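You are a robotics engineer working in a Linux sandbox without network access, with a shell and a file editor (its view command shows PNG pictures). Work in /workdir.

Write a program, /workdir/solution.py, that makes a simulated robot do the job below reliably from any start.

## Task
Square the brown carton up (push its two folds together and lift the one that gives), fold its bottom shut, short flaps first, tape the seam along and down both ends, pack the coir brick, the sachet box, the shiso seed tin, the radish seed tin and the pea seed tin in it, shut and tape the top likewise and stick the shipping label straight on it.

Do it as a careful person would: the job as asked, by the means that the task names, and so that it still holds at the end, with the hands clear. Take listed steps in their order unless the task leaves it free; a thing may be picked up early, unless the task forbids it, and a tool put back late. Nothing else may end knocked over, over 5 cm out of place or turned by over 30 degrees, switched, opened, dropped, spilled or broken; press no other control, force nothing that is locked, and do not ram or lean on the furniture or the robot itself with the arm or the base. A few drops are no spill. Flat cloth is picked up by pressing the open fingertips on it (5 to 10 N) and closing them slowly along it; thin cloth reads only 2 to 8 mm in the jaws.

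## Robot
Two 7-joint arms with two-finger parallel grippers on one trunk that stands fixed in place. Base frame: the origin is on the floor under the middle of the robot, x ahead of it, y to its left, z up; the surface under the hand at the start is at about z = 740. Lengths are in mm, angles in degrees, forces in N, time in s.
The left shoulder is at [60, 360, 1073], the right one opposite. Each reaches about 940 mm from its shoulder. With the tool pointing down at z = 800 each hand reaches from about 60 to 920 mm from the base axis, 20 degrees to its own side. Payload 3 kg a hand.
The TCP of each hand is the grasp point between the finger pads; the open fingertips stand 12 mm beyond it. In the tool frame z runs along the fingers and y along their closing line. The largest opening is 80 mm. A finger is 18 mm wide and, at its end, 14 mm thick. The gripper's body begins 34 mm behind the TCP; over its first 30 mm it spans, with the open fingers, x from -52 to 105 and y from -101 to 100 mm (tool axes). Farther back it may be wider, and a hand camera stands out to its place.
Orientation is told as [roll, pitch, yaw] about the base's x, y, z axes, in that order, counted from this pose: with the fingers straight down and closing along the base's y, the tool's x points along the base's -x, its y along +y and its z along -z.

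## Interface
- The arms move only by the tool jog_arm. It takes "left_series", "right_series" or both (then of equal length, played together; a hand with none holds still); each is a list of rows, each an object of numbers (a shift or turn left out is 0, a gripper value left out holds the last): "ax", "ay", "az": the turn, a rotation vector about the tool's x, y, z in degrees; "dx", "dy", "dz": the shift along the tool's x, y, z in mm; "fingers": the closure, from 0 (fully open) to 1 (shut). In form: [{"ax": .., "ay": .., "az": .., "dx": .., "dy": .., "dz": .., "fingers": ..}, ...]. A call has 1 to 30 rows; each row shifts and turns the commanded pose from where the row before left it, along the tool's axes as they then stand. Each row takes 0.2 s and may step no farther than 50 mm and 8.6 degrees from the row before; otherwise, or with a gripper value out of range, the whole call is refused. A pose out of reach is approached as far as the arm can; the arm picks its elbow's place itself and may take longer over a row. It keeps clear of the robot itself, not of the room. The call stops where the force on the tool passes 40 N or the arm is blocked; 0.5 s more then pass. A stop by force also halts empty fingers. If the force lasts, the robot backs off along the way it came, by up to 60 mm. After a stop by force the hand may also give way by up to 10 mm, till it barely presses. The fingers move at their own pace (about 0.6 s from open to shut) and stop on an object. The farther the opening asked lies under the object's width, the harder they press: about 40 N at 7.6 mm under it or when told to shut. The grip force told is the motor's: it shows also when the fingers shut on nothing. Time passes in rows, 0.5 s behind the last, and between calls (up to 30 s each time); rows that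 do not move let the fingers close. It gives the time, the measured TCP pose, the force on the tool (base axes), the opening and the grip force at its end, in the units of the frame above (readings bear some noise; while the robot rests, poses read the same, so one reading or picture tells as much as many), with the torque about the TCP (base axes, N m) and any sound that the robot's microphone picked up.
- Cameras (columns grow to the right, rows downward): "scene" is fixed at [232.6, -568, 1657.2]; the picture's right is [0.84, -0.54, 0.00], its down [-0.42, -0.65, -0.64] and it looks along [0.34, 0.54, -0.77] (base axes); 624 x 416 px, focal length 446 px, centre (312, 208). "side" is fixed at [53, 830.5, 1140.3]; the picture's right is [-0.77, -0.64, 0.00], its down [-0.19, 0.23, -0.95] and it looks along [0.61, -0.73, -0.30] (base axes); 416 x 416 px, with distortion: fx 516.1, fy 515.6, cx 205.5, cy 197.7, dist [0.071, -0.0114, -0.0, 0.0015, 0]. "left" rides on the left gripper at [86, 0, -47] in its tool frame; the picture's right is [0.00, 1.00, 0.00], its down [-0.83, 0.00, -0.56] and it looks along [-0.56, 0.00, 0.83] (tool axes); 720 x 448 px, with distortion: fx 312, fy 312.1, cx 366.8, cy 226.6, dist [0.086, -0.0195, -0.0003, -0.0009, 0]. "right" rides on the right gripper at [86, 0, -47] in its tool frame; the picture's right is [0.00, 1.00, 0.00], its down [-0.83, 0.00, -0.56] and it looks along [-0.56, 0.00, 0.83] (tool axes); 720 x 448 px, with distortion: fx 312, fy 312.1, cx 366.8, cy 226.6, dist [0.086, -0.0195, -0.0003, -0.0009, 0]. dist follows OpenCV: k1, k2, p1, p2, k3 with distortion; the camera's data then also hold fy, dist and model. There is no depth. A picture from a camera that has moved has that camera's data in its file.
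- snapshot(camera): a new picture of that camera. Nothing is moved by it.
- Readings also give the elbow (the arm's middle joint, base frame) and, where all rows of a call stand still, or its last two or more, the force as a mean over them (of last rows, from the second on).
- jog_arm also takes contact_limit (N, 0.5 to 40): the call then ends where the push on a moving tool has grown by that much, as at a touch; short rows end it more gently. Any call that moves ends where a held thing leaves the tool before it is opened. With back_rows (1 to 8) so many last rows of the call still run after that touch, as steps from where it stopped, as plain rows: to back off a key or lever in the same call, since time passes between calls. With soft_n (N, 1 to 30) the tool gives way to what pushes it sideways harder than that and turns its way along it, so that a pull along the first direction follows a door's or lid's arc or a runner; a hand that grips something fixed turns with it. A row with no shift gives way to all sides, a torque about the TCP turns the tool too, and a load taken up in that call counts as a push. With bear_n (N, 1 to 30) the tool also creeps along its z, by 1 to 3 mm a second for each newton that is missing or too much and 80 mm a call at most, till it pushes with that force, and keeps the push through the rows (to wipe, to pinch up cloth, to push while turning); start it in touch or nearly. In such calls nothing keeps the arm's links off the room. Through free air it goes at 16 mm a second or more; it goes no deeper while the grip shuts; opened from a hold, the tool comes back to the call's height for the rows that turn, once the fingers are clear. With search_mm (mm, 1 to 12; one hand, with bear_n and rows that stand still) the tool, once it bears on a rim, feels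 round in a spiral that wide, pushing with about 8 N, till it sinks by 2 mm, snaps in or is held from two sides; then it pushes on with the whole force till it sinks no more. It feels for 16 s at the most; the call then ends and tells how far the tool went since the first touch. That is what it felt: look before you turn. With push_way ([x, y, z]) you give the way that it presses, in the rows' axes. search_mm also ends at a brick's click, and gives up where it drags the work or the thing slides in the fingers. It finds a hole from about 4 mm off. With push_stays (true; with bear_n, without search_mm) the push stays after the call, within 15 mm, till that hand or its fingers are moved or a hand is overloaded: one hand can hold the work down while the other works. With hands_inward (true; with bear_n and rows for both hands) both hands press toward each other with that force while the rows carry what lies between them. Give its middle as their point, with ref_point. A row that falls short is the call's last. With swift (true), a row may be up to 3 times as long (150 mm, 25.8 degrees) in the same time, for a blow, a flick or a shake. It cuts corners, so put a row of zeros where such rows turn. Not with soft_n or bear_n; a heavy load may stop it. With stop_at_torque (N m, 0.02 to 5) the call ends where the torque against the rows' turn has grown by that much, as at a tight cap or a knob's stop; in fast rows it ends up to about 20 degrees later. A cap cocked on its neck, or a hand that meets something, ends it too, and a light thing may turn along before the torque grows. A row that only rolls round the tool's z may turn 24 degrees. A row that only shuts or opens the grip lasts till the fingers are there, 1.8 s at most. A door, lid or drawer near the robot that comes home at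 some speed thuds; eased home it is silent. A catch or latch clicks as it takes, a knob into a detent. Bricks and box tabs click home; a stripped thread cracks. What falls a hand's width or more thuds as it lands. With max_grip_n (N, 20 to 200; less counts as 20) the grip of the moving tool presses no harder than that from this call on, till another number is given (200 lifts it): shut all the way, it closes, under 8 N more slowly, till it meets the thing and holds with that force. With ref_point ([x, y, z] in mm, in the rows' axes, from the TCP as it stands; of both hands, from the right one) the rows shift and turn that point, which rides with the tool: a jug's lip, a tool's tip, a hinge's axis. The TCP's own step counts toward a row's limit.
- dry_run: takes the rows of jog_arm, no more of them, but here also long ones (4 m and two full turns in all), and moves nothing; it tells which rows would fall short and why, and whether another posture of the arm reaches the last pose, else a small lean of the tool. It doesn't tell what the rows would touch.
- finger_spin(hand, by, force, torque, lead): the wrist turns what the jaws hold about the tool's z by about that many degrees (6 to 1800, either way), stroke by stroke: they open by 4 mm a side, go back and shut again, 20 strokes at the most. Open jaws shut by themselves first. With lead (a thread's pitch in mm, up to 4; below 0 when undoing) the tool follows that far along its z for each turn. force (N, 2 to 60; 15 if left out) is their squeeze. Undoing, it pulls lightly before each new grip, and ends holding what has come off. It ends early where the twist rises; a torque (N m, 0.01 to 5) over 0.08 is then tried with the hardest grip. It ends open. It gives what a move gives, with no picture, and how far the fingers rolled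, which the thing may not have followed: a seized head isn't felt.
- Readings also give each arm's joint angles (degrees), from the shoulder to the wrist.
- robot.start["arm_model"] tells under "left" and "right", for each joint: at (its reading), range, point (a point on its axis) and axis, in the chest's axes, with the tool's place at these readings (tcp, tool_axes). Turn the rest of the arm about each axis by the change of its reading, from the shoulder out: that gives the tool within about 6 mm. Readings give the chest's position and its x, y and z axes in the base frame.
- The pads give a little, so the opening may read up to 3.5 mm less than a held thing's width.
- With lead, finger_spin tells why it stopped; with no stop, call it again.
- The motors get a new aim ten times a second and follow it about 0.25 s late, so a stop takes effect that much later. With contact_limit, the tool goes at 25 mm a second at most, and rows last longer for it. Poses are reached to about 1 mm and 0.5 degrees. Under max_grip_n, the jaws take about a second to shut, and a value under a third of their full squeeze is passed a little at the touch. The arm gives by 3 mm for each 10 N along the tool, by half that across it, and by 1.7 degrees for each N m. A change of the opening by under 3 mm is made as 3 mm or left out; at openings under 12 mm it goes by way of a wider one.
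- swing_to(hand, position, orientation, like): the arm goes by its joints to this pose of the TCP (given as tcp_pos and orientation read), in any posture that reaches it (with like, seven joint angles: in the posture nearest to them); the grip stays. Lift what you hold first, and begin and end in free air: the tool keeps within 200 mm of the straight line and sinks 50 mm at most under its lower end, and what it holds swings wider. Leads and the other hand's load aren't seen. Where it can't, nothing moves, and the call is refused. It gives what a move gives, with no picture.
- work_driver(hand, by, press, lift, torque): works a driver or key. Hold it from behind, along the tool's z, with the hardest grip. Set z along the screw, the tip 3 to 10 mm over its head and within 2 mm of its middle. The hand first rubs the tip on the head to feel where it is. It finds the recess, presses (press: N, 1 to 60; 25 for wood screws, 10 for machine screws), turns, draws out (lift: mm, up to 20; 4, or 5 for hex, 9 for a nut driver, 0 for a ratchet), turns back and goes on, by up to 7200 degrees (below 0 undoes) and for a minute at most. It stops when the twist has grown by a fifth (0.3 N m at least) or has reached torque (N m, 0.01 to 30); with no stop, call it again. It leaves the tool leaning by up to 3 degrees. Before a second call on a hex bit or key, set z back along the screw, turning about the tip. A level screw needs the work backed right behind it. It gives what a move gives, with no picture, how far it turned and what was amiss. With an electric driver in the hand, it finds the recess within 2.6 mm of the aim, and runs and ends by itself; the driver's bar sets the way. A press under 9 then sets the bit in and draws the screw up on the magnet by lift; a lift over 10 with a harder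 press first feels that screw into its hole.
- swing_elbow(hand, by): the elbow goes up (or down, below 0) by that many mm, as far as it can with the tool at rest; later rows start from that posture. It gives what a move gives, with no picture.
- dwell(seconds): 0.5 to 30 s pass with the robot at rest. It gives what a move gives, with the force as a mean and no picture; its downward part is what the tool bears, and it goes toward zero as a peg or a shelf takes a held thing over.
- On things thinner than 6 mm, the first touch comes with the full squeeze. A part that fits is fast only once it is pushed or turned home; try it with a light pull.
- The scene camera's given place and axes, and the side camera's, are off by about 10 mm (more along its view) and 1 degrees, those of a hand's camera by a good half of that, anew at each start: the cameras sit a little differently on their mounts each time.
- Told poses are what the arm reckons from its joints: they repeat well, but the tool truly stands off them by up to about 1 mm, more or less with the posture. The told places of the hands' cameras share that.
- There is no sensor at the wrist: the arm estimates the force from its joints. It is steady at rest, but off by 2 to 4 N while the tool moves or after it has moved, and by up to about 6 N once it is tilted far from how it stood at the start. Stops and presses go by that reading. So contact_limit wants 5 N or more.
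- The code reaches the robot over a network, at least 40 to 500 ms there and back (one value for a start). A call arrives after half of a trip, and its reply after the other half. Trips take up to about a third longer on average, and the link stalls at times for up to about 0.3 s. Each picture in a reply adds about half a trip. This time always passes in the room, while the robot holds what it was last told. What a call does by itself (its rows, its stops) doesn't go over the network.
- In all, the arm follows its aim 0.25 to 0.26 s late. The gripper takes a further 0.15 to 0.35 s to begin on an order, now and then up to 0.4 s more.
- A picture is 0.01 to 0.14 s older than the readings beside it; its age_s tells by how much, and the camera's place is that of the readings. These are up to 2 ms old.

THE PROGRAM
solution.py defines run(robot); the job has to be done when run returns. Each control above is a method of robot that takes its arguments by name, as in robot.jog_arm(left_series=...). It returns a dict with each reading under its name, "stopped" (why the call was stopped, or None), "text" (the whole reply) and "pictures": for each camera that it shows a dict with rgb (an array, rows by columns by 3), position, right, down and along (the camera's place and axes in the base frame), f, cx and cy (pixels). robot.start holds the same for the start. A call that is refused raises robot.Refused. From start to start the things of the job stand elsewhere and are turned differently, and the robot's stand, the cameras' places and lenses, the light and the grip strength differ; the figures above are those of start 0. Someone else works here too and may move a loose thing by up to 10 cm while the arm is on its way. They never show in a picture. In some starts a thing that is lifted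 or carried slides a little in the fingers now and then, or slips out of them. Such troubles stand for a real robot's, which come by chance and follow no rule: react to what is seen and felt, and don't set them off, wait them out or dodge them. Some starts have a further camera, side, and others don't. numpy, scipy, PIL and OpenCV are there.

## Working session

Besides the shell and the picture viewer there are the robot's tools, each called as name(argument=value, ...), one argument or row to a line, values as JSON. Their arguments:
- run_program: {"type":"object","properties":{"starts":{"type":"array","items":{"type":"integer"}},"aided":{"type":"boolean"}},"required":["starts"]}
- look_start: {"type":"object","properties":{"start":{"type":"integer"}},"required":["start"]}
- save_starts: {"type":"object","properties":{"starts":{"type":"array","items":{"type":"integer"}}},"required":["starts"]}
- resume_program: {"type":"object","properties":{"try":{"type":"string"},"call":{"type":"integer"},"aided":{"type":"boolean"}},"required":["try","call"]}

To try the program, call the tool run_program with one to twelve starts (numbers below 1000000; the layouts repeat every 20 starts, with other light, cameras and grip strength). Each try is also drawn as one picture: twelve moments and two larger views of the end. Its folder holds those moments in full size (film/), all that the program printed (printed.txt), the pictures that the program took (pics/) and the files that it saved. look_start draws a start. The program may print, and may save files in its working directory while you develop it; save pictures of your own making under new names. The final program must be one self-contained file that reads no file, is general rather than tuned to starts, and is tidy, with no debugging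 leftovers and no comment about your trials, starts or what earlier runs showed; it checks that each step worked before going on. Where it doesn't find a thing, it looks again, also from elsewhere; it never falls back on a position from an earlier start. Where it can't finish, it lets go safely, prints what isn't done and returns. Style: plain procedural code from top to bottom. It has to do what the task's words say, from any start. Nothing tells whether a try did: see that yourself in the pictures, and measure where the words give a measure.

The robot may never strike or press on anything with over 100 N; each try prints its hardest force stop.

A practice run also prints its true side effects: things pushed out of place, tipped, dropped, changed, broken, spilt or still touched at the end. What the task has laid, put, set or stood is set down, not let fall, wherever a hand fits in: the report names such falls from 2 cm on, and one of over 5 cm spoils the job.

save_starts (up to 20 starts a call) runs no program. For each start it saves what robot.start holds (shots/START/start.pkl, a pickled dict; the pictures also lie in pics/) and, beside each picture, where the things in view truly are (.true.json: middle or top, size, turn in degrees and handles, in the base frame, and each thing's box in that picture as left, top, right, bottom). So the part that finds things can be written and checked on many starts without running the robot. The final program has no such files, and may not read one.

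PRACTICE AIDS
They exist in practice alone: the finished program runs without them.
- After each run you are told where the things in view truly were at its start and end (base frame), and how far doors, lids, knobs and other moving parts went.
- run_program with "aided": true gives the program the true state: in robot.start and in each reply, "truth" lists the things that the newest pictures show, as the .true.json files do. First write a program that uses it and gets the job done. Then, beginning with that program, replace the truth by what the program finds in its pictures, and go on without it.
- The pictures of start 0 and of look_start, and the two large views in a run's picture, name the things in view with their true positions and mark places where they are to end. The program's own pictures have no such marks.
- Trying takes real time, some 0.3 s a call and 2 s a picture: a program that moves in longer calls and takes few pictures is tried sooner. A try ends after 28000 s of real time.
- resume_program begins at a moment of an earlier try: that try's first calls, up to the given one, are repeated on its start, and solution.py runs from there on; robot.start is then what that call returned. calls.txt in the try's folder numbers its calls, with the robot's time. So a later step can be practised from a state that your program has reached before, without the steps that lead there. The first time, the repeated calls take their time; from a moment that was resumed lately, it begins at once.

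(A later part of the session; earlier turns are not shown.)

```bash
cd /workdir; ls; ls dev dev/src; cat dev/mk2.sh; cat dev/src/core.py
```

```text
__pycache__
dev
pics
runs
shots
solution.py
start0
dev:
arm.py
cl0.py
e1.py
e10.py
e11.py
e12.py
e13.py
e14.py
e15.py
e16.py
e17.py
e18.py
e19.py
e2.py
e20.py
e21.py
e22.py
e23.py
e24.py
e25.py
e26.py
e27.py
e28.py
e29.py
e3.py
e30.py
e31.py
e4.py
e5.py
e6.py
e7.py
e8.py
e9.py
end0.py
fl0.py
gun0.py
k1.py
k2.py
k3.py
k4.py
k5.py
k6.py
k7.py
kin.py
kin2.py
last.sh
lay.py
lib0.py
mk.sh
mk2.sh
mont.py
off.py
sq0.py
src
top.py
top2.py
v1.py
v2.py
v3.py
vis.py

dev/src:
arm.py
carry.py
core.py
dbg.py
end.py
t1.py
t2.py
t3.py
t4.py
tape.py
#!/bin/bash
cd /workdir/dev/src; f=""; for a in core dbg arm "$@" end; do f="$f $a.py"; done; cat $f > /workdir/solution.py; python3 -m py_compile /workdir/solution.py && echo ok
"""Makes up a flat carton, tapes its bottom, packs five goods in it, tapes its top and labels it."""
import cv2
import numpy as np
from scipy.optimize import least_squares
from scipy.spatial.transform import Rotation as Rot

TABLE = 740.0
SHELF_HEIGHT = 1378.0  # of the lamp under the shelf that overhangs the back of the table
HANDS = ('left', 'right')
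SIDE = {'left': 1, 'right': -1}
DOWN = np.diag([-1.0, 1.0, -1.0])  # tool axes with the fingers straight down

S = {}  # the robot, its latest reply, the commanded poses and what has been found


class Trouble(Exception):
    """A step did not work out."""


# ---------------------------------------------------------------- geometry

def V(*a):
    return np.array(a, float)


def unit(v):
    return np.array(v, float) / np.linalg.norm(v)


def sind(a):
    return np.sin(np.radians(a))


def cosd(a):
    return np.cos(np.radians(a))


def Rx(a):
    return Rot.from_euler('x', a, degrees=True).as_matrix()


def Ry(a):
    return Rot.from_euler('y', a, degrees=True).as_matrix()


def Rz(a):
    return Rot.from_euler('z', a, degrees=True).as_matrix()


def frame(z, x):
    """Axes with this z and with their x as near as can be to that one."""
    z = unit(z)
    x = unit(x - z * np.dot(x, z))
    return np.column_stack([x, np.cross(z, x), z])


def place(R, on_tool, at):
    """The pose with tool axes R that puts a point of the tool at a place."""
    return at - R @ on_tool, R


def within(base, pose):
    """A pose given in the axes of another one, told in the base frame."""
    return base[0] + base[1] @ pose[0], base[1] @ pose[1]


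def shifted(pose, by):
    return pose[0] + by, pose[1]


def turn_between(a, b):
    return Rot.from_matrix(a[1].T @ b[1]).as_rotvec()


def between(a, b, t):
    return a[0] + (b[0] - a[0]) * t, a[1] @ Rot.from_rotvec(turn_between(a, b) * t).as_matrix()


def fractions(a, b, mm, deg):
    """Even steps from pose a to pose b, none longer than mm or deg."""
    n = max(np.linalg.norm(b[0] - a[0]) / mm, np.degrees(np.linalg.norm(turn_between(a, b))) / deg, 1)
    return np.arange(1, np.ceil(n) + 1) / np.ceil(n)


# ---------------------------------------------------------------- moving

def act(control, **arguments):
    S['reply'] = getattr(S['robot'], control)(**arguments)
    return S['reply']


def pose_of(hand):
    turn = Rot.from_euler('xyz', S['reply'][hand + '_orientation'], degrees=True)
    return np.array(S['reply'][hand + '_tcp_pos'], float), turn.as_matrix() @ DOWN


def force(hand):
    return np.array(S['reply'][hand + '_force'], float)


def width(hand):
    return S['reply'][hand + '_gripper_width']


def joints(hand):
    return np.array(S['reply'][hand + '_joint angles'], float)


def take_poses_as_read():
    for hand in HANDS:
        S[hand] = pose_of(hand)


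def row(a, b):
    shift, turn = a[1].T @ (b[0] - a[0]), np.degrees(turn_between(a, b))
    return dict(zip(('dx', 'dy', 'dz', 'ax', 'ay', 'az'), map(float, [*shift, *turn])))


def move(ways, mm=40, deg=8, opening=None, loose=False, **options):
    """Takes each hand in ways through its list of poses, all in step. Tells whether a touch ended the move."""
    rows = {hand: [] for hand in ways}
    ways = {hand: [S[hand]] + list(way) for hand, way in ways.items()}
    for i in range(1, min(map(len, ways.values()))):
        steps = max((fractions(way[i - 1], way[i], mm, deg) for way in ways.values()), key=len)
        for hand, way in ways.items():
            poses = [way[i - 1]] + [between(way[i - 1], way[i], t) for t in steps]
            rows[hand] += [row(a, b) for a, b in zip(poses, poses[1:])]
    if opening is not None:
        for hand in rows:
            rows[hand][0]['fingers'] = 1 - opening / 80
    count = min(map(len, rows.values()))
    batch = int(np.ceil(count / np.ceil(count / 30)))
    for i in range(0, count, batch):
        stopped = act('jog_arm', **{hand + '_series': rows[hand][i:i + batch] for hand in rows}, **options)['stopped']
        S['heard'] += S['reply']['text']
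        if stopped:
            for hand in ways:
                S[hand] = pose_of(hand)
            if 'contact_limit' in options:
                return True
            raise Trouble(stopped)
    for hand, way in ways.items():
        S[hand] = way[-1]
        if np.linalg.norm(pose_of(hand)[0] - way[-1][0]) > 20:
            S[hand] = pose_of(hand)
            if not loose:
                raise Trouble('the %s hand fell short of its aim' % hand)
    return False


def go(hand, *poses, **options):
    return move({hand: poses}, **options)


def both(pairs, **options):
    """Takes the two hands through a list of (left, right) poses."""
    return move(dict(zip(HANDS, zip(*pairs))), **options)


def nudge(hand, by, **options):
    return go(hand, shifted(S[hand], by), **options)


def set_opening(hands, opening):
    act('jog_arm', **{hand + '_series': [{'fingers': 1 - opening / 80}] for hand in hands})


def settle():
    act('jog_arm', left_series=[{}] * 3, right_series=[{}] * 3)


def begin(robot):
    S.update(robot=robot, reply=robot.start, heard='', model=ARM_MODEL(robot), chest=V(*robot.start['chest position']))
    take_poses_as_read()
```

```bash
cd /workdir/dev/src; cat arm.py dbg.py end.py carry.py tape.py t1.py t3.py
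```

```text
# ---------------------------------------------------------------- postures

def chain(hand, q):
    """TCP places, tool axes, joint points and joint axes of an arm, for many sets of joint angles at once."""
    model, chest = S['model'][hand], S['chest']
    turn, offset = np.tile(np.eye(3), (len(q), 1, 1)), np.zeros((len(q), 3))
    points, axes = [], []
    for i in range(7):
        point, axis = model['point'][i] + chest, unit(model['axis'][i])
        points.append(turn @ point + offset)
        axes.append(turn @ axis)
        turn = turn @ Rot.from_rotvec(np.radians(q[:, i:i + 1] - model['at'][i]) * axis).as_matrix()
        offset = points[-1] - turn @ point
    return turn @ (model['tcp'] + chest) + offset, turn @ np.transpose(model['tool_axes']), np.stack(points, 1), np.stack(axes, 1)


def solve(hand, pose, q, rounds, bounded=False):
    """Moves the joint angles to a pose by least steps, as the arm does. Gives them and what each set misses by."""
    low, high = np.transpose(S['model'][hand]['range'])
    for _ in range(rounds):
        p, R, points, axes = chain(hand, q)
        miss = np.hstack([(pose[0] - p) / 300, Rot.from_matrix(pose[1] @ R.transpose(0, 2, 1)).as_rotvec()])
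        J = np.concatenate([np.cross(axes, (p[:, None] - points) / 300), axes], 2)
        step = J @ np.linalg.solve(J.transpose(0, 2, 1) @ J + 1e-3 * np.eye(6), miss[..., None])
        q = q + np.degrees(np.clip(step[..., 0], -0.4, 0.4))
        if bounded:
            q = np.clip(q, low, high)
    return q, np.linalg.norm(miss, axis=1) * 300


def limbs(hand, q):
    """Centres of balls, about 60 mm in radius, that cover the arm (eight) and the gripper (four)."""
    p, R, points, _ = chain(hand, q)
    shoulder, elbow, wrist = points[:, 1], points[:, 3], points[:, 4]
    upper = [shoulder + (elbow - shoulder) * t for t in (0.5, 1)]
    fore = [elbow + (wrist - elbow) * t for t in (0.25, 0.5, 0.75, 1)]
    tool = [p + R @ V(*at) for at in ((0, 0, -240), (0, 0, -150), (0, 55, -70), (0, -55, -70), (60, 0, -65), (0, 0, -35))]
    return np.stack(upper + fore + tool, 1)


def leeway(hand, q):
    """Degrees to each joint's limit, then half the mm to the mast, the other arm's column, the table and the shelf."""
    low, high = np.transpose(S['model'][hand]['range'])
    x, y, z = limbs(hand, q).transpose(2, 0, 1)
    mast = np.hypot(x + 150, y) - 110
    column = np.sqrt((x - 60) ** 2 + (y + SIDE[hand] * 360) ** 2 + np.maximum(z - 1100, 0) ** 2) - 170
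    table = np.minimum(z[:, :6].min(1) - 110, z[:, 6:8].min(1) - 85) - TABLE
    shelf = np.hypot(np.maximum(S['shelf'] - x, 0), np.maximum(SHELF_HEIGHT - z, 0)) - 62
    return np.column_stack([np.minimum(q - low, high - q), np.column_stack([mast.min(1), column.min(1), table, shelf.min(1)]) / 2])


def postures(hand, poses, q=None):
    """Follows a list of poses from many postures. Gives the joint angles along the way and each posture's least leeway."""
    if q is None:
        low, high = np.transpose(S['model'][hand]['range'])
        q = low + (high - low) * np.random.default_rng(0).uniform(0.1, 0.9, (200, 7))
        q, _ = solve(hand, poses[0], q, 30, bounded=True)
    way, least = [], np.full((len(q), 12), 999.0)
    for pose in [poses[0]] + [between(a, b, t) for a, b in zip(poses, poses[1:]) for t in fractions(a, b, 50, 10)]:
        before = q
        q, miss = solve(hand, pose, q, 4)
        way.append(q)
        least = np.minimum(least, np.column_stack([leeway(hand, q), np.where(miss < 3, 60 - abs(q - before).max(1), -99)]))
    return np.stack(way, 1), least


def swing_leeway(hand, start, ends):
    """The least leeway on the way by the joints from one posture to each of many."""
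    other = HANDS[hand == 'left']
    others = limbs(other, joints(other)[None])[0]
    line = chain(hand, start[None])[0], chain(hand, ends)[0]
    least = np.full(len(ends), 999.0)
    for t in np.linspace(0, 1, 17)[1:-1]:
        q = start + (ends - start) * t
        balls, tcp = limbs(hand, q), chain(hand, q)[0]
        things = np.hypot(np.maximum(np.hypot(*(balls[..., :2] - S['centre'][:2]).T).T - 140, 0), np.maximum(balls[..., 2] - 995, 0))
        leaflet = np.hypot(np.maximum(S['shelf'] + 150 - balls[..., 0], 0), np.maximum(balls[..., 2] - 1005, 0))
        apart = np.linalg.norm(balls[:, :, None] - others, axis=3).min((1, 2)) - 130
        stray = 200 - np.linalg.norm(tcp - line[0] - (line[1] - line[0]) * t, axis=1)
        sink = tcp[:, 2] - np.minimum(line[0][:, 2], line[1][:, 2]) + 70
        room = np.minimum.reduce([things.min(1) - 50, leaflet.min(1) - 50, balls[..., 2].min(1) - 880, apart, stray, sink]) / 2
        least = np.minimum.reduce([least, room, leeway(hand, q)[:, 7:].min(1)])
    return least


def ready(hand, poses, again=True):
    """Brings a hand through free air to the first of these poses, in a posture from which it can follow them all."""
    now = joints(hand)
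    direct = postures(hand, [S[hand]] + poses, now[None])[1]
    trace('ready', hand, 'direct %.0f/%s' % (direct.min(), LIMITS[direct.argmin()]))
    direct = direct.min()
    if direct < 12:
        way, least = postures(hand, poses)
        trace('   best %.0f/%s' % (least.min(1).max(), LIMITS[least[least.min(1).argmax()].argmin()]))
        along = least.min(1)
        least = np.minimum(along, swing_leeway(hand, now, way[:, 0]) + 5)
        if again and max(least.max(), direct) < min(along.max() - 2, 8):
            trace('   retreat', least.max())
            go(hand, (V(370, SIDE[hand] * 400, 1080), S[hand][1]), loose=True)
            return ready(hand, [(S[hand][0], poses[0][1])] + poses, False) or go(hand, poses[0])
        merit = np.minimum(least, 20) - 0.012 * abs(way[:, 0] - now).sum(1)
        for i in [i for i in np.argsort(-merit) if least[i] > direct + 2][:8]:
            turn = Rot.from_matrix(poses[0][1] @ DOWN).as_euler('xyz', degrees=True)
            try:
                act('swing_to', hand=hand, position=poses[0][0].tolist(), orientation=turn.tolist(), like=way[i, 0].tolist())
            except S['robot'].Refused as e:
                trace('refused', str(e)[:100])
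                continue
            trace('   swung', now.round(), '->', joints(hand).round(), 'leeway %.0f' % least[i])
            S[hand] = pose_of(hand)
            if S['reply']['stopped']:
                raise Trouble(S['reply']['stopped'])
            break
    go(hand, poses[0])


def ready_both(pairs):
    for hand, poses in zip(HANDS, zip(*pairs)):
        ready(hand, list(poses))


# ---------------------------------------------------------------- dev only
import pickle, builtins
np.set_printoptions(precision=1, suppress=True, linewidth=220)
_log = open('log.txt', 'w')
TR = {}
def ARM_MODEL(robot):
    return robot.start.get('arm_model') or pickle.load(open('/workdir/shots/0/start.pkl', 'rb'))['arm_model']
def trace(*a):
    builtins.print(*a, file=_log); _log.flush()
_act = act
NCALL = [0]
def act(control, **arguments):
    r = _act(control, **arguments); NCALL[0] += 1
    for t in r.get('truth') or []: TR[t['name']] = t
    ex = [l[:200] for l in r['text'].split('\n') if l and not l.startswith(('left_', 'right_', 'clock', 'chest', 'left joints', 'right joints', 'heard: rip'))]
    if ex and control != 'snapshot': trace('   #%d t=%.0f' % (NCALL[0], r['clock']), ex)
    return r
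def T(name): return TR.get(name) or TR.get('brown carton ' + name)
def shot(cam, name=None):
    try: r = S['robot'].snapshot(camera=cam); NCALL[0] += 1
    except S['robot'].Refused: return
    for t in r.get('truth') or []: TR[t['name']] = t
    S['reply']['truth'] = r.get('truth') or []
    p = r['pictures'][cam]; p['truth'] = r.get('truth')
    if name:
        cv2.imwrite(name + '.png', p['rgb'][:, :, ::-1]); pickle.dump(p, open(name + '.pkl', 'wb'))
    return p
def fl(tag=''):
    seen = {x['name'] for x in S['reply'].get('truth', [])}
    c = T('brown carton') or dict(centre=None, yaw=None, tilt=None)
    flaps = ' '.join('%s%s=%.0f' % (n.split()[2][:2], n.split()[3][0].upper(), t['now']) for n, t in sorted(TR.items()) if n.endswith('flap') and abs(t['now']) > 1.5 and n in seen)
    walls = [t['now'] for n, t in TR.items() if n.endswith('wall') and n in seen]
    trace('%s #%d t=%.0f c=%s yaw %s tilt %s %s %s | FL%s FR%s' % (tag, NCALL[0], S['reply']['clock'], c['centre'], c['yaw'], c['tilt'], walls[:1], flaps, force('left'), force('right')))
def qs(tag=''):
    trace(tag, 'qL', joints('left').round(), 'qR', joints('right').round())
def parts():
    for t in S['reply'].get('truth', []):
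        if 'carton' in t['name']: trace('   ', t['name'][13:], {k: v for k, v in t.items() if k in ('centre', 'top', 'yaw', 'tilt', 'now', 'pivot', 'axis', 'size')})
def names(): trace([t['name'] for t in S['reply'].get('truth', []) if 'carton' not in t['name']])
def gb(tag, box):
    p, R = pose_of('right'); G = R @ S['grip'][1].T
    roller = box[1].T @ (p + G @ (ROLLER - S['grip'][0]) - box[0])
    g = T('red tape gun'); seen = any(x['name'] == 'red tape gun' for x in S['reply'].get('truth', []))
    off = S['grip'][0] + G.T @ (np.array(g['centre']) - p) if seen else None
    c = T('brown carton'); heard = [l for l in S['reply']['text'].split('\n') if 'heard' in l]
    trace(tag, '#%d roller' % NCALL[0], roller, 'F', box[1].T @ force('right'), 'Ty %.2f' % (box[1].T @ S['reply']['right_torque'])[1], 'w', width('right'), 'gun', off, 'FL', box[1].T @ force('left'), c['centre'], c['yaw'], heard or '')
def cam_pose(cam_pos, target, x):
    along = unit(np.array(target, float) - cam_pos)
    down = -np.array(x, float); down = unit(down - along * down.dot(along))
    C = np.column_stack([np.cross(down, along), down, along])
    Ct = np.column_stack([[0, 1, 0], unit([-0.827, 0, -0.562]), unit([-0.562, 0, 0.827])])
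    R = C @ Ct.T
    return (np.array(cam_pos, float) - R @ V(86, 0, -47), R)
LIMITS = ['q1', 'q2', 'q3', 'q4', 'q5', 'q6', 'q7', 'ms', 'co', 'tb', 'sh', 'jp']


def run(robot):
    begin(robot)
    for t in robot.start.get('truth') or []: TR[t['name']] = t
    try: trial()
    except Trouble as e:
        trace('TROUBLE', e); qs(); fl()
        for h in HANDS: trace(h, pose_of(h)[0], S['reply'][h + '_orientation'])
        for c in ('left', 'right', 'scene', 'side'): shot(c, 'stop_' + c)


# ---------------------------------------------------------------- carrying the carton between both hands

HEADING = -47  # of the carton's length while it is worked on


def clamp(centre, heading, roll, tilt, gap=-2.5):
    """Both hands' poses with their fingertips gap mm off the long walls. At roll 0 the cameras are underneath."""
    pair = []
    for side in (1, -1):
        R = Rz(heading) @ Ry(roll) @ frame(V(0, -side * cosd(tilt), -sind(tilt)), V(0, 0, -1))
        pair.append(place(R, V(0, 0, 12), centre + Rz(heading) @ V(0, side * (78.5 + gap + 9 * sind(abs(tilt))), 0)))
    return pair


def clamp_way(stations):
    """Clamp poses in short steps through a list of (centre, heading, roll, tilt)."""
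    way = []
    for a, b in zip(stations, stations[1:]):
        count = int(max(np.linalg.norm(b[0] - a[0]) / 20, *(abs(u - v) / 5 for u, v in zip(a[1:], b[1:])), 1))
        way += [clamp(*(u + (v - u) * (k + 1) / count for u, v in zip(a, b))) for k in range(count)]
    return way


# ---------------------------------------------------------------- taping

ROLLER = V(141, -50, 0)  # in the gun's axes: x from the handle to the head, z up as it lies on the table
GRIP = (V(-102, -18, 7), Ry(-45) @ Rz(180) @ DOWN)
UPRIGHT = np.column_stack([V(0, 0, -1), V(1, 0, 0), V(0, -1, 0)])
HALF = 113.75


def gun_at(box, x, z, lean, y=0):
    """The right hand's pose with the gun's roller at a place of the carton's frame, the handle leaning ahead."""
    G = Ry(-lean) @ UPRIGHT
    return within(box, within((V(x, y, z) - G @ ROLLER, G), S['grip']))


def on_seam(box, top, s, press, lean):
    """The gun's pose s mm along the tape's track, counted from the top of the first end wall."""
    r, bend = 12 - press, np.pi * 6
    first, second = np.clip(s / bend, 0, 1) * 90, np.clip((s - bend - 2 * HALF) / bend, 0, 1) * 90
    x = HALF - np.clip(s - bend, 0, 2 * HALF) + r * cosd(first + second)
    z = top + min(s, 0) - max(s - 2 * bend - 2 * HALF, 0) + r * sind(first + second)
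    return gun_at(box, x, z, lean)
def trial():
    shot('scene'); fl('start'); qs()
    c, spot = V(559, 103, 900), V(560, -40, 0)
    mid = V(559, 103, 0)
    way = clamp_way([(c, 0, 90, 0), (c + V(0, 0, 60), 0, 90, 0), (c + V(30, 0, 50), 0, 135, 0), (c + V(46.5, 0, 0), 0, 180, 0), (c + V(46.5, 0, -28), 0, 180, 0)])
    pre = [clamp(c + V(0, 0, 150), 0, 90, 0, 80), clamp(c, 0, 90, 0, 20)]
    ready_both(pre + way); qs('ready')
    both(pre, opening=64)
    both([clamp(c, 0, 90, 0)], mm=4); settle(); shot('side'); fl('clamped')
    both(way, mm=20, deg=5); settle(); shot('side'); fl('way')
    both([clamp(c + V(46.5, 0, -35), 0, 180, 0)], mm=3); settle(); fl('down')
    both([clamp(c + V(46.5, 0, -35), 0, 180, 0, 15)], mm=5); shot('side'); fl('open')
    both([clamp(c + V(46.5, 0, 100), 0, 180, 0, 100)])
    c = mid + V(0, 0, 866)
    way = clamp_way([(c, 0, 0, 42), (c + V(0, 0, 15), 0, 0, 42), (spot + V(0, 0, 881), HEADING, 0, 42), (spot + V(0, 0, 870), HEADING, 0, 42)])
    pre = [clamp(c + V(0, 0, 180), 0, 0, 42, 90), clamp(c, 0, 0, 42, 20)]
    ready_both(pre + way); qs('ready')
    both(pre)
    both([clamp(c, 0, 0, 42)], mm=4); settle(); shot('side', 's0'); fl('clamped')
    n = len(way)
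    for k in range(3):
        both(way[n * k // 3:n * (k + 1) // 3], mm=20, deg=5); settle(); shot('side', 's%d' % (k + 1)); fl('way')
    qs()
    for z in (866, 864):
        both([clamp(spot + V(0, 0, z), HEADING, 0, 42)], mm=3); settle(); fl('z %d' % z)
    both([clamp(spot + V(0, 0, z), HEADING, 0, 42, 25)], mm=5); shot('side', 's6'); fl('open'); shot('scene', 'c0'); parts()
    both([clamp(spot + V(0, 0, 1060), HEADING, 0, 60, 60)])
def trial():
    shot('side'); fl('start'); qs()
    H = -50
    c, spot = V(555, 90, 866), V(555, -35, 866)
    S['shelf'] = 690; S['centre'] = spot
    both([clamp(spot + V(0, 0, 170), H, 0, 50, 50)]); shot('side')
    box = (V(555, -36, 0), Rz(H)); top = 918.75
    S['grip'] = GRIP
    gun = (V(605, -251, 769), Rz(10))
    pick = within(gun, GRIP)
    way = [shifted(pick, V(-50, -50, 270)), shifted(pick, V(0, 0, 40)), pick, shifted(pick, V(-30, 0, 250)), gun_at(box, 170, top + 20, -55), on_seam(box, top, -45, 0, -55), on_seam(box, top, 0, 0, -55), on_seam(box, top, 30, 0, -25), on_seam(box, top, 200, 0, 15), on_seam(box, top, 245, 0, 40), on_seam(box, top, 265, 0, 65), on_seam(box, top, 315, 0, 65)]
    hold = within(box, place(Ry(-20) @ DOWN, V(9, 0, 12), V(-75, 0, 1020)))
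    go('left', shifted(S['left'], V(-200, 200, 0)))
    ready('right', way); qs('ready')
    go('right', way[1], opening=48)
    trace(go('right', pick, mm=5, contact_limit=6), pose_of('right')[0], pick[0])
    set_opening(['right'], 0); settle(); shot('right', 'g0'); gb('gripped', box)
    nudge('right', V(0, 0, 30), mm=10); gb('lifted', box)
    go('right', *way[3:5], mm=25, deg=6); shot('side', 's0'); gb('over', box); qs()
    ready('left', [hold, shifted(hold, V(0, 0, -110))]); qs()
    go('left', shifted(hold, V(0, 0, 965 - 1020)), opening=64, mm=15)
    go('left', shifted(hold, V(0, 0, 912 - 1020)), mm=5); settle(); shot('side', 's1'); fl('held')
    go('right', on_seam(box, top, -45, -15, -55), mm=15); settle(); gb('near', box); shot('scene', 'c0'); qs()
```

```bash
cd /workdir/dev; cat src/t4.py; echo ------; cat sq0.py e15.py; echo ------; cat fl0.py e17.py e20.py e19.py
```

```text
def trial():
    go('left', (V(300, 520, 1000), DOWN))
    go('right', (V(330, -300, 1050), DOWN))
    for i, p in enumerate((V(300, -300, 1050), V(280, -300, 1330), V(450, -300, 1050))):
        ready('right', [cam_pose(p, V(p[0] + 330, 300, 1380), V(0, 0, -1))]); shot('right', 'u%d' % i)
------
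def frames():
    global C, o, W
    c = T('brown carton')
    C = Rz(c['yaw'] + 90); o = V(c['centre'][0], c['centre'][1], 740)
    W = lambda x, y, z: o + C @ V(x, y, z)
def folds(phi, psi, by, bz, tl, tr_, sq):
    e = 3 * sind((phi + psi) / 2) - 1
    A = W(0, by + 220 * cosd(phi) + e - sq, bz + 220 * sind(phi))
    D = W(0, by - 150 * cosd(psi) - e + sq, bz + 150 * sind(psi))
    return place(C @ Rx(tl) @ Rz(-90) @ R0, V(-9, 0, 5), A), place(C @ Rx(tr_) @ Rz(90) @ R0, V(-9, 0, 5), D)
def opening(th):
    phi = np.interp(th, [2, 12, 25, 45, 135], [2, 11, 20, 30, 85]); psi = th - phi + np.interp(th, [2, 12], [0, 0])
    by = -110 + np.interp(th, [20, 60], [0, 125])
    bz = np.interp(th, [2, 12, 25], [8, 8, 16])
    sq = np.interp(th, [0, 6, 12, 20, 30, 45], [11, 11, 7, 4, 3, 2])
    return folds(phi, psi, by, bz, min(np.interp(th, [20, 70], [0, 12]), 44 - psi), max(-3, phi - 44), sq)
def both(poses, **kw):
    return move(left=[p[0] for p in poses], right=[p[1] for p in poses], **kw)
def run(robot):
    init(robot); frames()
    both([folds(0.5, 0.5, -110, 150, 0, -3, -8)], lf=0.4, rf=0.4)
    both([folds(0.5, 0.5, -110, 8, 0, -3, -8)], mm=25)
    snap('scene')
    both([folds(0.5, 0.5, -110, 8, 0, -3, 11)], mm=3); tr('pushed')
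    last = 2
    for th in (6, 12, 20, 30, 45, 60, 75, 90, 105, 120, 135):
        a = np.linspace(last, th, 4)[1:]; last = th
        both([opening(t) for t in a], mm=8); tr('th %d' % th)
        if th in (90, 135): snap('side', 'side%d' % th); snap('scene')
    report()
    for phi, psi, bz in ((84, 40, 14), (82, 30, 12), (80, 20, 9), (78, 10, 6)):
        both([folds(phi, psi, 15, bz, min(15, 44 - psi), phi - 45, 0)], mm=6); tr('back %d' % (phi + psi))
    snap('side', 'side2'); snap('scene')
    shift(left=C @ V(0, 30, 10), mm=5); tr('left away')
    shift(left=C @ V(0, 60, 60), right=C @ V(0, -10, 10)); shift(right=C @ V(0, -100, 150)); tr('free')
    move(right=cam_pose(W(-280, -260, 200), W(0, -60, 100), x=[0, 0, 1])); snap('right', 'r0'); tr(); parts()
------
def carton():
    """centre of the standing carton at table level, and its frame."""
    t = T('brown carton'); a = (t['yaw'] + 90) % 180 - 90
    C = Rz(a); w = T('back wall') or t
    p = V(t['centre'][0], t['centre'][1], 0)
    side = np.sign((C.T @ (p - V(*T('inside')['top'][:2], 0)))[1])
    return p - C @ V(0, side * 77, 0), C
def fl(tag=''):
    seen = {x['name'] for x in S['r'].get('truth', [])}
    c = T('brown carton')
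    flaps = ' '.join('%s%s=%.0f' % (n.split()[2][:2], n.split()[3][0].upper(), t['now']) for n, t in sorted(S['truth'].items()) if n.endswith('flap') and abs(t['now']) > 1 and n in seen)
    walls = [t['now'] for n, t in S['truth'].items() if n.endswith('wall') and n in seen]
    extra = [l for l in S['r']['text'].split('\n') if not l.startswith(('left_', 'right_', 'clock', 'chest', 'left joints', 'right joints'))]
    print('%s t=%.0f c=%s yaw %s tilt %s %s %s | FL%s FR%s %s %s' % (tag, S['r']['clock'], c['centre'], c['yaw'], c['tilt'], walls[:1], flaps, force('left'), force('right'), (S['r']['stopped'] or '')[:300], extra or ''))
def on_flap(pivot, inward, a, r, R, w=0.0):
    """pose whose closed fingertips touch the outer face of a flap folded by a, r from its hinge."""
    u = inward * sind(a) + V(0, 0, cosd(a)); n = -inward * cosd(a) + V(0, 0, sind(a))
    reach = 9 * abs(R[:, 0] @ n) + (14 + w / 2) * abs(R[:, 1] @ n)
    return place(R, V(0, 0, 12), pivot + r * u + (1.75 + reach) * n)
def push_flap(pivot, inward, a, r, lean):
    """pose of a hand, camera outward and leaning outward, whose finger holds a flap at angle a."""
    R = frame(inward * sind(lean) - V(0, 0, cosd(lean)), x=-inward)
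    if a >= lean: return on_flap(pivot, inward, a, r, R)
    edge = pivot + 75 * (inward * sind(a) + V(0, 0, cosd(a)))
    return place(R, V(-9 - 1.75, 0, 12 - (75 - r)), edge)
def run(robot):
    init(robot); snap('scene'); fl('start')
    o = V(556, 91, 0)
    shift(left=V(0, 60, 60), right=V(0, -60, 60), lf=1, rf=1)
    RL = Rz(-90) @ R0; RR = Rz(90) @ R0
    print(RL[:, 0])
    def splay(a, r, tilt=0):
        out = []
        for h, s, R in (('left', 1, RL), ('right', -1, RR)):
            out.append(place(Rx(-s * tilt) @ R, V(9, 0, 12), o + V(0, s * (75 + r * sind(a)), 917 + r * cosd(a))))
        return out
    P = splay(-3, 120)
    both([[(p + V(0, s * 100, 0), R) for (p, R), s in zip(P, (1, -1))], P]); report('above')
    both([splay(-5, 60)], mm=10); snap('side', 's0'); snap('left'); fl('in'); brief()
    last = -5
    for a in (15, 30, 45, 60, 75, 90):
        both([splay(t, 60) for t in np.linspace(last, a, 4)[1:]], mm=6); wait(2); last = a; fl('out %d' % a)
    snap('side', 's1'); snap('left')
    both([splay(t, 60) for t in np.linspace(90, 15, 6)[1:]], mm=10); fl('back'); snap('left'); fl()
    robot.dwell(seconds=10); snap('side', 's2'); fl('later')
    shift(left=V(0, 60, 100), right=V(0, -60, 100)); snap('side', 's3'); fl('free')
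def run(robot):
    init(robot); snap('scene'); fl('start')
    o = V(555, 90, 0)
    def short(a, r, up=0):
        lean = np.interp(a, [130, 160], [22, 14])
        RL = Ry(lean) @ Rz(-179.9) @ R0; RR = Ry(-lean) @ R0
        return [on_flap(o + V(112, 0, 913 + up), V(-1, 0, 0), a, r, RL), on_flap(o + V(-112, 0, 913 + up), V(1, 0, 0), a, r, RR)]
    rad = lambda a: np.interp(a, [100, 150], [42, 35])
    def way(a, b): return [short(t, rad(t)) for t in np.linspace(a, b, 2 + int(abs(a - b) / 10))[1:]]
    def arc(a, b, **kw): both(way(a, b), **kw)
    both([short(70, 45)], mm=15); snap('left'); report()
    last = 70
    for top in (140, 150, 160):
        arc(last, top, mm=6); wait(2); fl('%d' % top); report(); arc(top, 70, mm=8); wait(2); fl('back')
    shift(left=V(0, 0, 100), right=V(0, 0, 100)); snap('side', 's3'); snap('left', 'l2'); fl('free')
def run(robot):
    init(robot); snap('scene'); fl('start')
    o = V(555, 90, 0)
    def long(a, d=V(0, 0, 0)):
        r = np.interp(a, [30, 90], [60, 42]); lean = np.interp(a, [-50, 60], [0, 30])
        return [push_flap(o + V(0, s * 77, 917) + d * V(1, s, 1), V(0, -s, 0), a, r, lean) for s in (1, -1)]
    shift(left=V(0, 150, 30), right=V(0, -150, 30))
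    both([long(-50, V(0, 12, 90))]); report('above')
    both([long(-50, V(0, 12, 0))], mm=15); snap('side', 's0'); snap('left'); fl('in')
    last = -50
    for a in (-25, 0, 15, 30, 45, 60, 75, 90):
        both([long(t) for t in np.linspace(last, a, 4)[1:]], mm=6); wait(2); last = a; fl('in %d' % a)
        if S['r']['stopped']: break
    snap('side', 's1'); snap('left', 'l0'); fl(); report()
    both([long(t) for t in np.linspace(90, 15, 6)[1:]], mm=10); fl('back'); snap('left', 'l1'); fl()
    shift(left=V(0, 60, 100), right=V(0, -60, 100)); snap('side', 's3'); snap('left', 'l2'); fl('free')
```

```bash
cd /workdir/dev; cat vis.py; echo -----; cat off.py lay.py; ls ../runs | tail -5; cat ../runs/053_start16/log.txt
```

```text
import numpy as np, cv2
from scipy.spatial.transform import Rotation as Rot
from scipy.optimize import least_squares

def camera_of(pic, fix=None):
    axes = np.column_stack([pic['right'], pic['down'], pic['along']])
    u, _, vt = np.linalg.svd(axes); axes = u @ vt
    place = np.array(pic['position'], float)
    if fix is None: fix = pic.get('fix', np.zeros(6))
    return place + axes @ fix[:3], axes @ Rot.from_rotvec(np.radians(fix[3:])).as_matrix()

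def project(pic, P):
    place, axes = camera_of(pic)
    d = (np.asarray(P, float) - place) @ axes
    z = np.where(d[..., 2] > 1, d[..., 2], np.nan)
    x, y = d[..., 0] / z, d[..., 1] / z
    if pic.get('dist') is not None:
        k1, k2, p1, p2, k3 = pic['dist']
        r = x * x + y * y
        r = np.where(r < 3, r, np.nan)
        s = 1 + r * (k1 + r * (k2 + r * k3))
        x, y = x * s + 2 * p1 * x * y + p2 * (r + 2 * x * x), y * s + p1 * (r + 2 * y * y) + 2 * p2 * x * y
    return np.nan_to_num(np.stack([x * pic['f'] + pic['cx'], y * pic.get('fy', pic['f']) + pic['cy']], -1), nan=-999)

def rays(pic, uv):
    K = np.array([[pic['f'], 0, pic['cx']], [0, pic.get('fy', pic['f']), pic['cy']], [0, 0, 1]])
    n = cv2.undistortPointsIter(np.asarray(uv, float).reshape(-1, 1, 2), K, pic.get('dist'), None, None, (3, 20, 1e-6)).reshape(-1, 2)
    place, axes = camera_of(pic)
    d = np.column_stack([n, np.ones(len(n))]) @ axes.T
    return place, d / np.linalg.norm(d, axis=1)[:, None]

def on_plane(pic, uv, z):
    o, d = rays(pic, uv)
    return o + d * ((z - o[2]) / d[:, 2])[:, None]

def finger_mask(pic):
    h, w = pic['rgb'].shape[:2]
    m = np.full((h, w), 255, np.uint8)
    cv2.fillPoly(m, [np.array([[60, 448], [150, 335], [265, 320], [265, 448]]), np.array([[470, 448], [470, 320], [590, 335], [680, 448]])], 0)
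    return m

def plan_view(pic, z, centre, half, res):
    a = np.arange(-half, half, res)
    X, Y = np.meshgrid(centre[0] - a, centre[1] - a, indexing='ij')
    uv = project(pic, np.stack([X, Y, np.full_like(X, z)], -1)).astype(np.float32)
    return cv2.remap(pic['rgb'], uv[..., 0], uv[..., 1], cv2.INTER_CUBIC), cv2.remap(finger_mask(pic), uv[..., 0], uv[..., 1], cv2.INTER_NEAREST)

def calibrate(pics, centre, z=775, verbose=False):
    sift = cv2.SIFT_create(contrastThreshold=0.02, enable_precise_upscale=True)
    feats = []
    half, res = 330, 0.8
    for pic in pics:
        pic['fix'] = np.zeros(6)
        im, mask = plan_view(pic, z, centre, half, res)
        kp, des = sift.detectAndCompute(cv2.cvtColor(im, cv2.COLOR_RGB2GRAY), cv2.erode(mask, np.ones((15, 15))))
        keep = [i for i, k in enumerate(kp) if k.size < 14]
        pt = np.array([kp[i].pt for i in keep])
        P = np.column_stack([centre[0] + half - pt[:, 1] * res, centre[1] + half - pt[:, 0] * res, np.full(len(pt), z)])
        place, axes = camera_of(pic)
        d = (P - place) @ axes
        feats.append((P, d / np.linalg.norm(d, axis=1)[:, None], des[keep]))
    pairs = []
    for i in range(len(pics)):
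        for j in range(i):
            near = (np.linalg.norm(feats[i][0][:, None] - feats[j][0][None], axis=2) < 60).astype(np.uint8)
            m = [a[0] for a in cv2.BFMatcher().knnMatch(feats[i][2], feats[j][2], k=2, mask=near) if len(a) == 2 and a[0].distance < min(0.7 * a[1].distance, 230)]
            if m: pairs.append((i, j, feats[i][1][[a.queryIdx for a in m]], feats[j][1][[a.trainIdx for a in m]]))
    def errors(fix):
        cams = [camera_of(p, fix) for p in pics]
        out = []
        for i, j, a, b in pairs:
            a, b = a @ cams[i][1].T, b @ cams[j][1].T
            base = cams[i][0] - cams[j][0]
            spread = np.hypot(np.linalg.norm(np.cross(base, a), axis=1), np.linalg.norm(np.cross(base, b), axis=1))
            out.append(np.cross(a, b) @ base / spread * pics[i]['f'])
        return np.concatenate(out)
    fix = np.zeros(6)
    prior = np.array([5, 5, 7, .6, .6, .6])
    for scale in (10, 6, 3, 2, 1, 1, 0.6, 0.6):
        weight = 1 / (1 + (errors(fix) / scale) ** 2)
        fix = least_squares(lambda f: np.concatenate([errors(f) * weight, f / prior * 2]), fix).x
    e = errors(fix)
    if verbose: print('n', len(e), 'inl', (abs(e) < 1).sum(), 'med', np.median(abs(e)).round(2), 'before', np.median(abs(errors(np.zeros(6)))).round(2), 'fix', fix.round(2), [len(p[2]) for p in pairs])
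    for p in pics: p['fix'] = fix
    return fix
-----
# offline harness
import pickle, sys
exec(open('/workdir/dev/lib0.py').read().split('def init')[0])
np.set_printoptions(precision=0, suppress=True, linewidth=220)
_s = pickle.load(open('/workdir/shots/0/start.pkl', 'rb'))
S['model'] = _s['arm_model']; S['chest'] = V(0, 0, 1073)
SIDE = dict(left=1, right=-1); TABLE = 740
def cosd(a): return np.cos(np.radians(a))
def sind(a): return np.sin(np.radians(a))
def place(R, on_tool, at): return (np.array(at, float) - R @ np.array(on_tool, float), R)
def between(a, b, t):
    return (a[0] + (b[0] - a[0]) * t, a[1] @ Rot.from_rotvec(Rot.from_matrix(a[1].T @ b[1]).as_rotvec() * t).as_matrix())
def fractions(a, b, mm, deg):
    ang = np.degrees(Rot.from_matrix(a[1].T @ b[1]).magnitude())
    n = max(1, int(np.ceil(max(np.linalg.norm(b[0] - a[0]) / mm, ang / deg))))
    return np.arange(1, n + 1) / n
exec(open('/workdir/dev/arm.py').read())
NAMES = ['q1', 'q2', 'q3', 'q4', 'q5', 'q6', 'q7', 'ms', 'co', 'tb', 'jp']
def best(h, poses, q=None):
    way, least = postures(h, poses, q)
    i = least.min(1).argmax()
    return least[i].min(), NAMES[least[i].argmin()], way[i]
import json,glob,numpy as np
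L={}
for i in range(20):
    tt={}
    for f in glob.glob(f'/workdir/shots/{i}/pics/*.true.json'):
        for t in json.load(open(f))['things']: tt[t['name']]=t
    L[i]=tt
if __name__=='__main__':
    for i,tt in L.items():
        print(i,' '.join('%s %s %d|'%(n.split()[-1][:6],[int(x) for x in tt[n]['centre'][:2]],tt[n]['yaw']) for n in ('brown carton','red tape gun','picking board','shipping label','carton leaflet') if n in tt))
    print({n for tt in L.values() for n in tt if 'carton ' not in n})
050_start16
051_start16
052_start10
052_start7
053_start16
start #1 t=362 c=[614.0, 13.0, 866.0] yaw 130.0 tilt 90 [90.3] baB=43 frB=44 leB=90 riB=91 | FL[ 0.9 -1.8 -0.8] FR[-1.2  1.8  2.6]
 qL [ -17.   66.   53.   76.   -5.   79. -114.] qR [ -60.  -43.  102.  150.  144.   40. -114.]
ready right direct -151/q7
   best -14/ms
   swung [-20. -42.  56. 156.  87.  32. -72.] -> [-34. -49.  48. 166.  94.  28. 107.] leeway -14
ready qL [ -95.   20.  102.  128.   12.   83. -132.] qR [-34. -49.  48. 167.  93.  28. 108.]
False [ 506.7 -288.1  776.1] [ 507.7 -286.4  776. ]
gripped #11 roller [311.3  -4.4 768.1] F [-1.   1.2  1.8] Ty 0.13 w 21.9 gun [ 1.7 -0.7  0.3] FL [ 1.1  0.2 -1.2] [614.0, 13.0, 866.0] 130.0 
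lifted #12 roller [311.2  -4.8 795.8] F [-2.1  1.4 -3.7] Ty -0.06 w 21.9 gun [  0.1  -1.2 -11.3] FL [ 1.3  0.5 -1.3] [614.0, 13.0, 866.0] 130.0 
over #15 roller [171.2   0.2 937. ] F [-0.5 -0.3 -2.2] Ty -0.28 w 21.9 gun [ -0.3   0.3 -11.9] FL [ 1.  -0.2  0.8] [614.0, 13.0, 866.0] 130.0 
 qL [ -95.   20.  102.  128.   11.   83. -132.] qR [-154.  -57.  116.   78.  110.  109.  -52.]
ready left direct 11/q3
   best 44/q4
   swung [ -95.   20.  102.  128.   11.   83. -132.] -> [-93.   4. 130. 134.   4.  29. -17.] leeway 16
 qL [-93.   4. 130. 134.   4.  29. -17.] qR [-154.  -57.  116.   78.  110.  109.  -52.]
held #21 t=406 c=[615.0, 13.0, 866.0] yaw 130.0 tilt 90 [89.7] baB=90 frB=90 leB=90 riB=91 | FL[-2.2  2.3 16.5] FR[ 0.8  0.4 -2.3]
near #23 roller [141.1  -1.  873.2] F [-0.7  1.1 -2.1] Ty -0.43 w 21.9 gun [  0.3   0.2 -12.5] FL [-2.6 -0.2 16.4] [615.0, 13.0, 866.0] 130.0 
 qL [-103.  -12.  142.  135.   36.   18.  -41.] qR [-149.  -59.  117.   86.  110.  106.  -59.]
```

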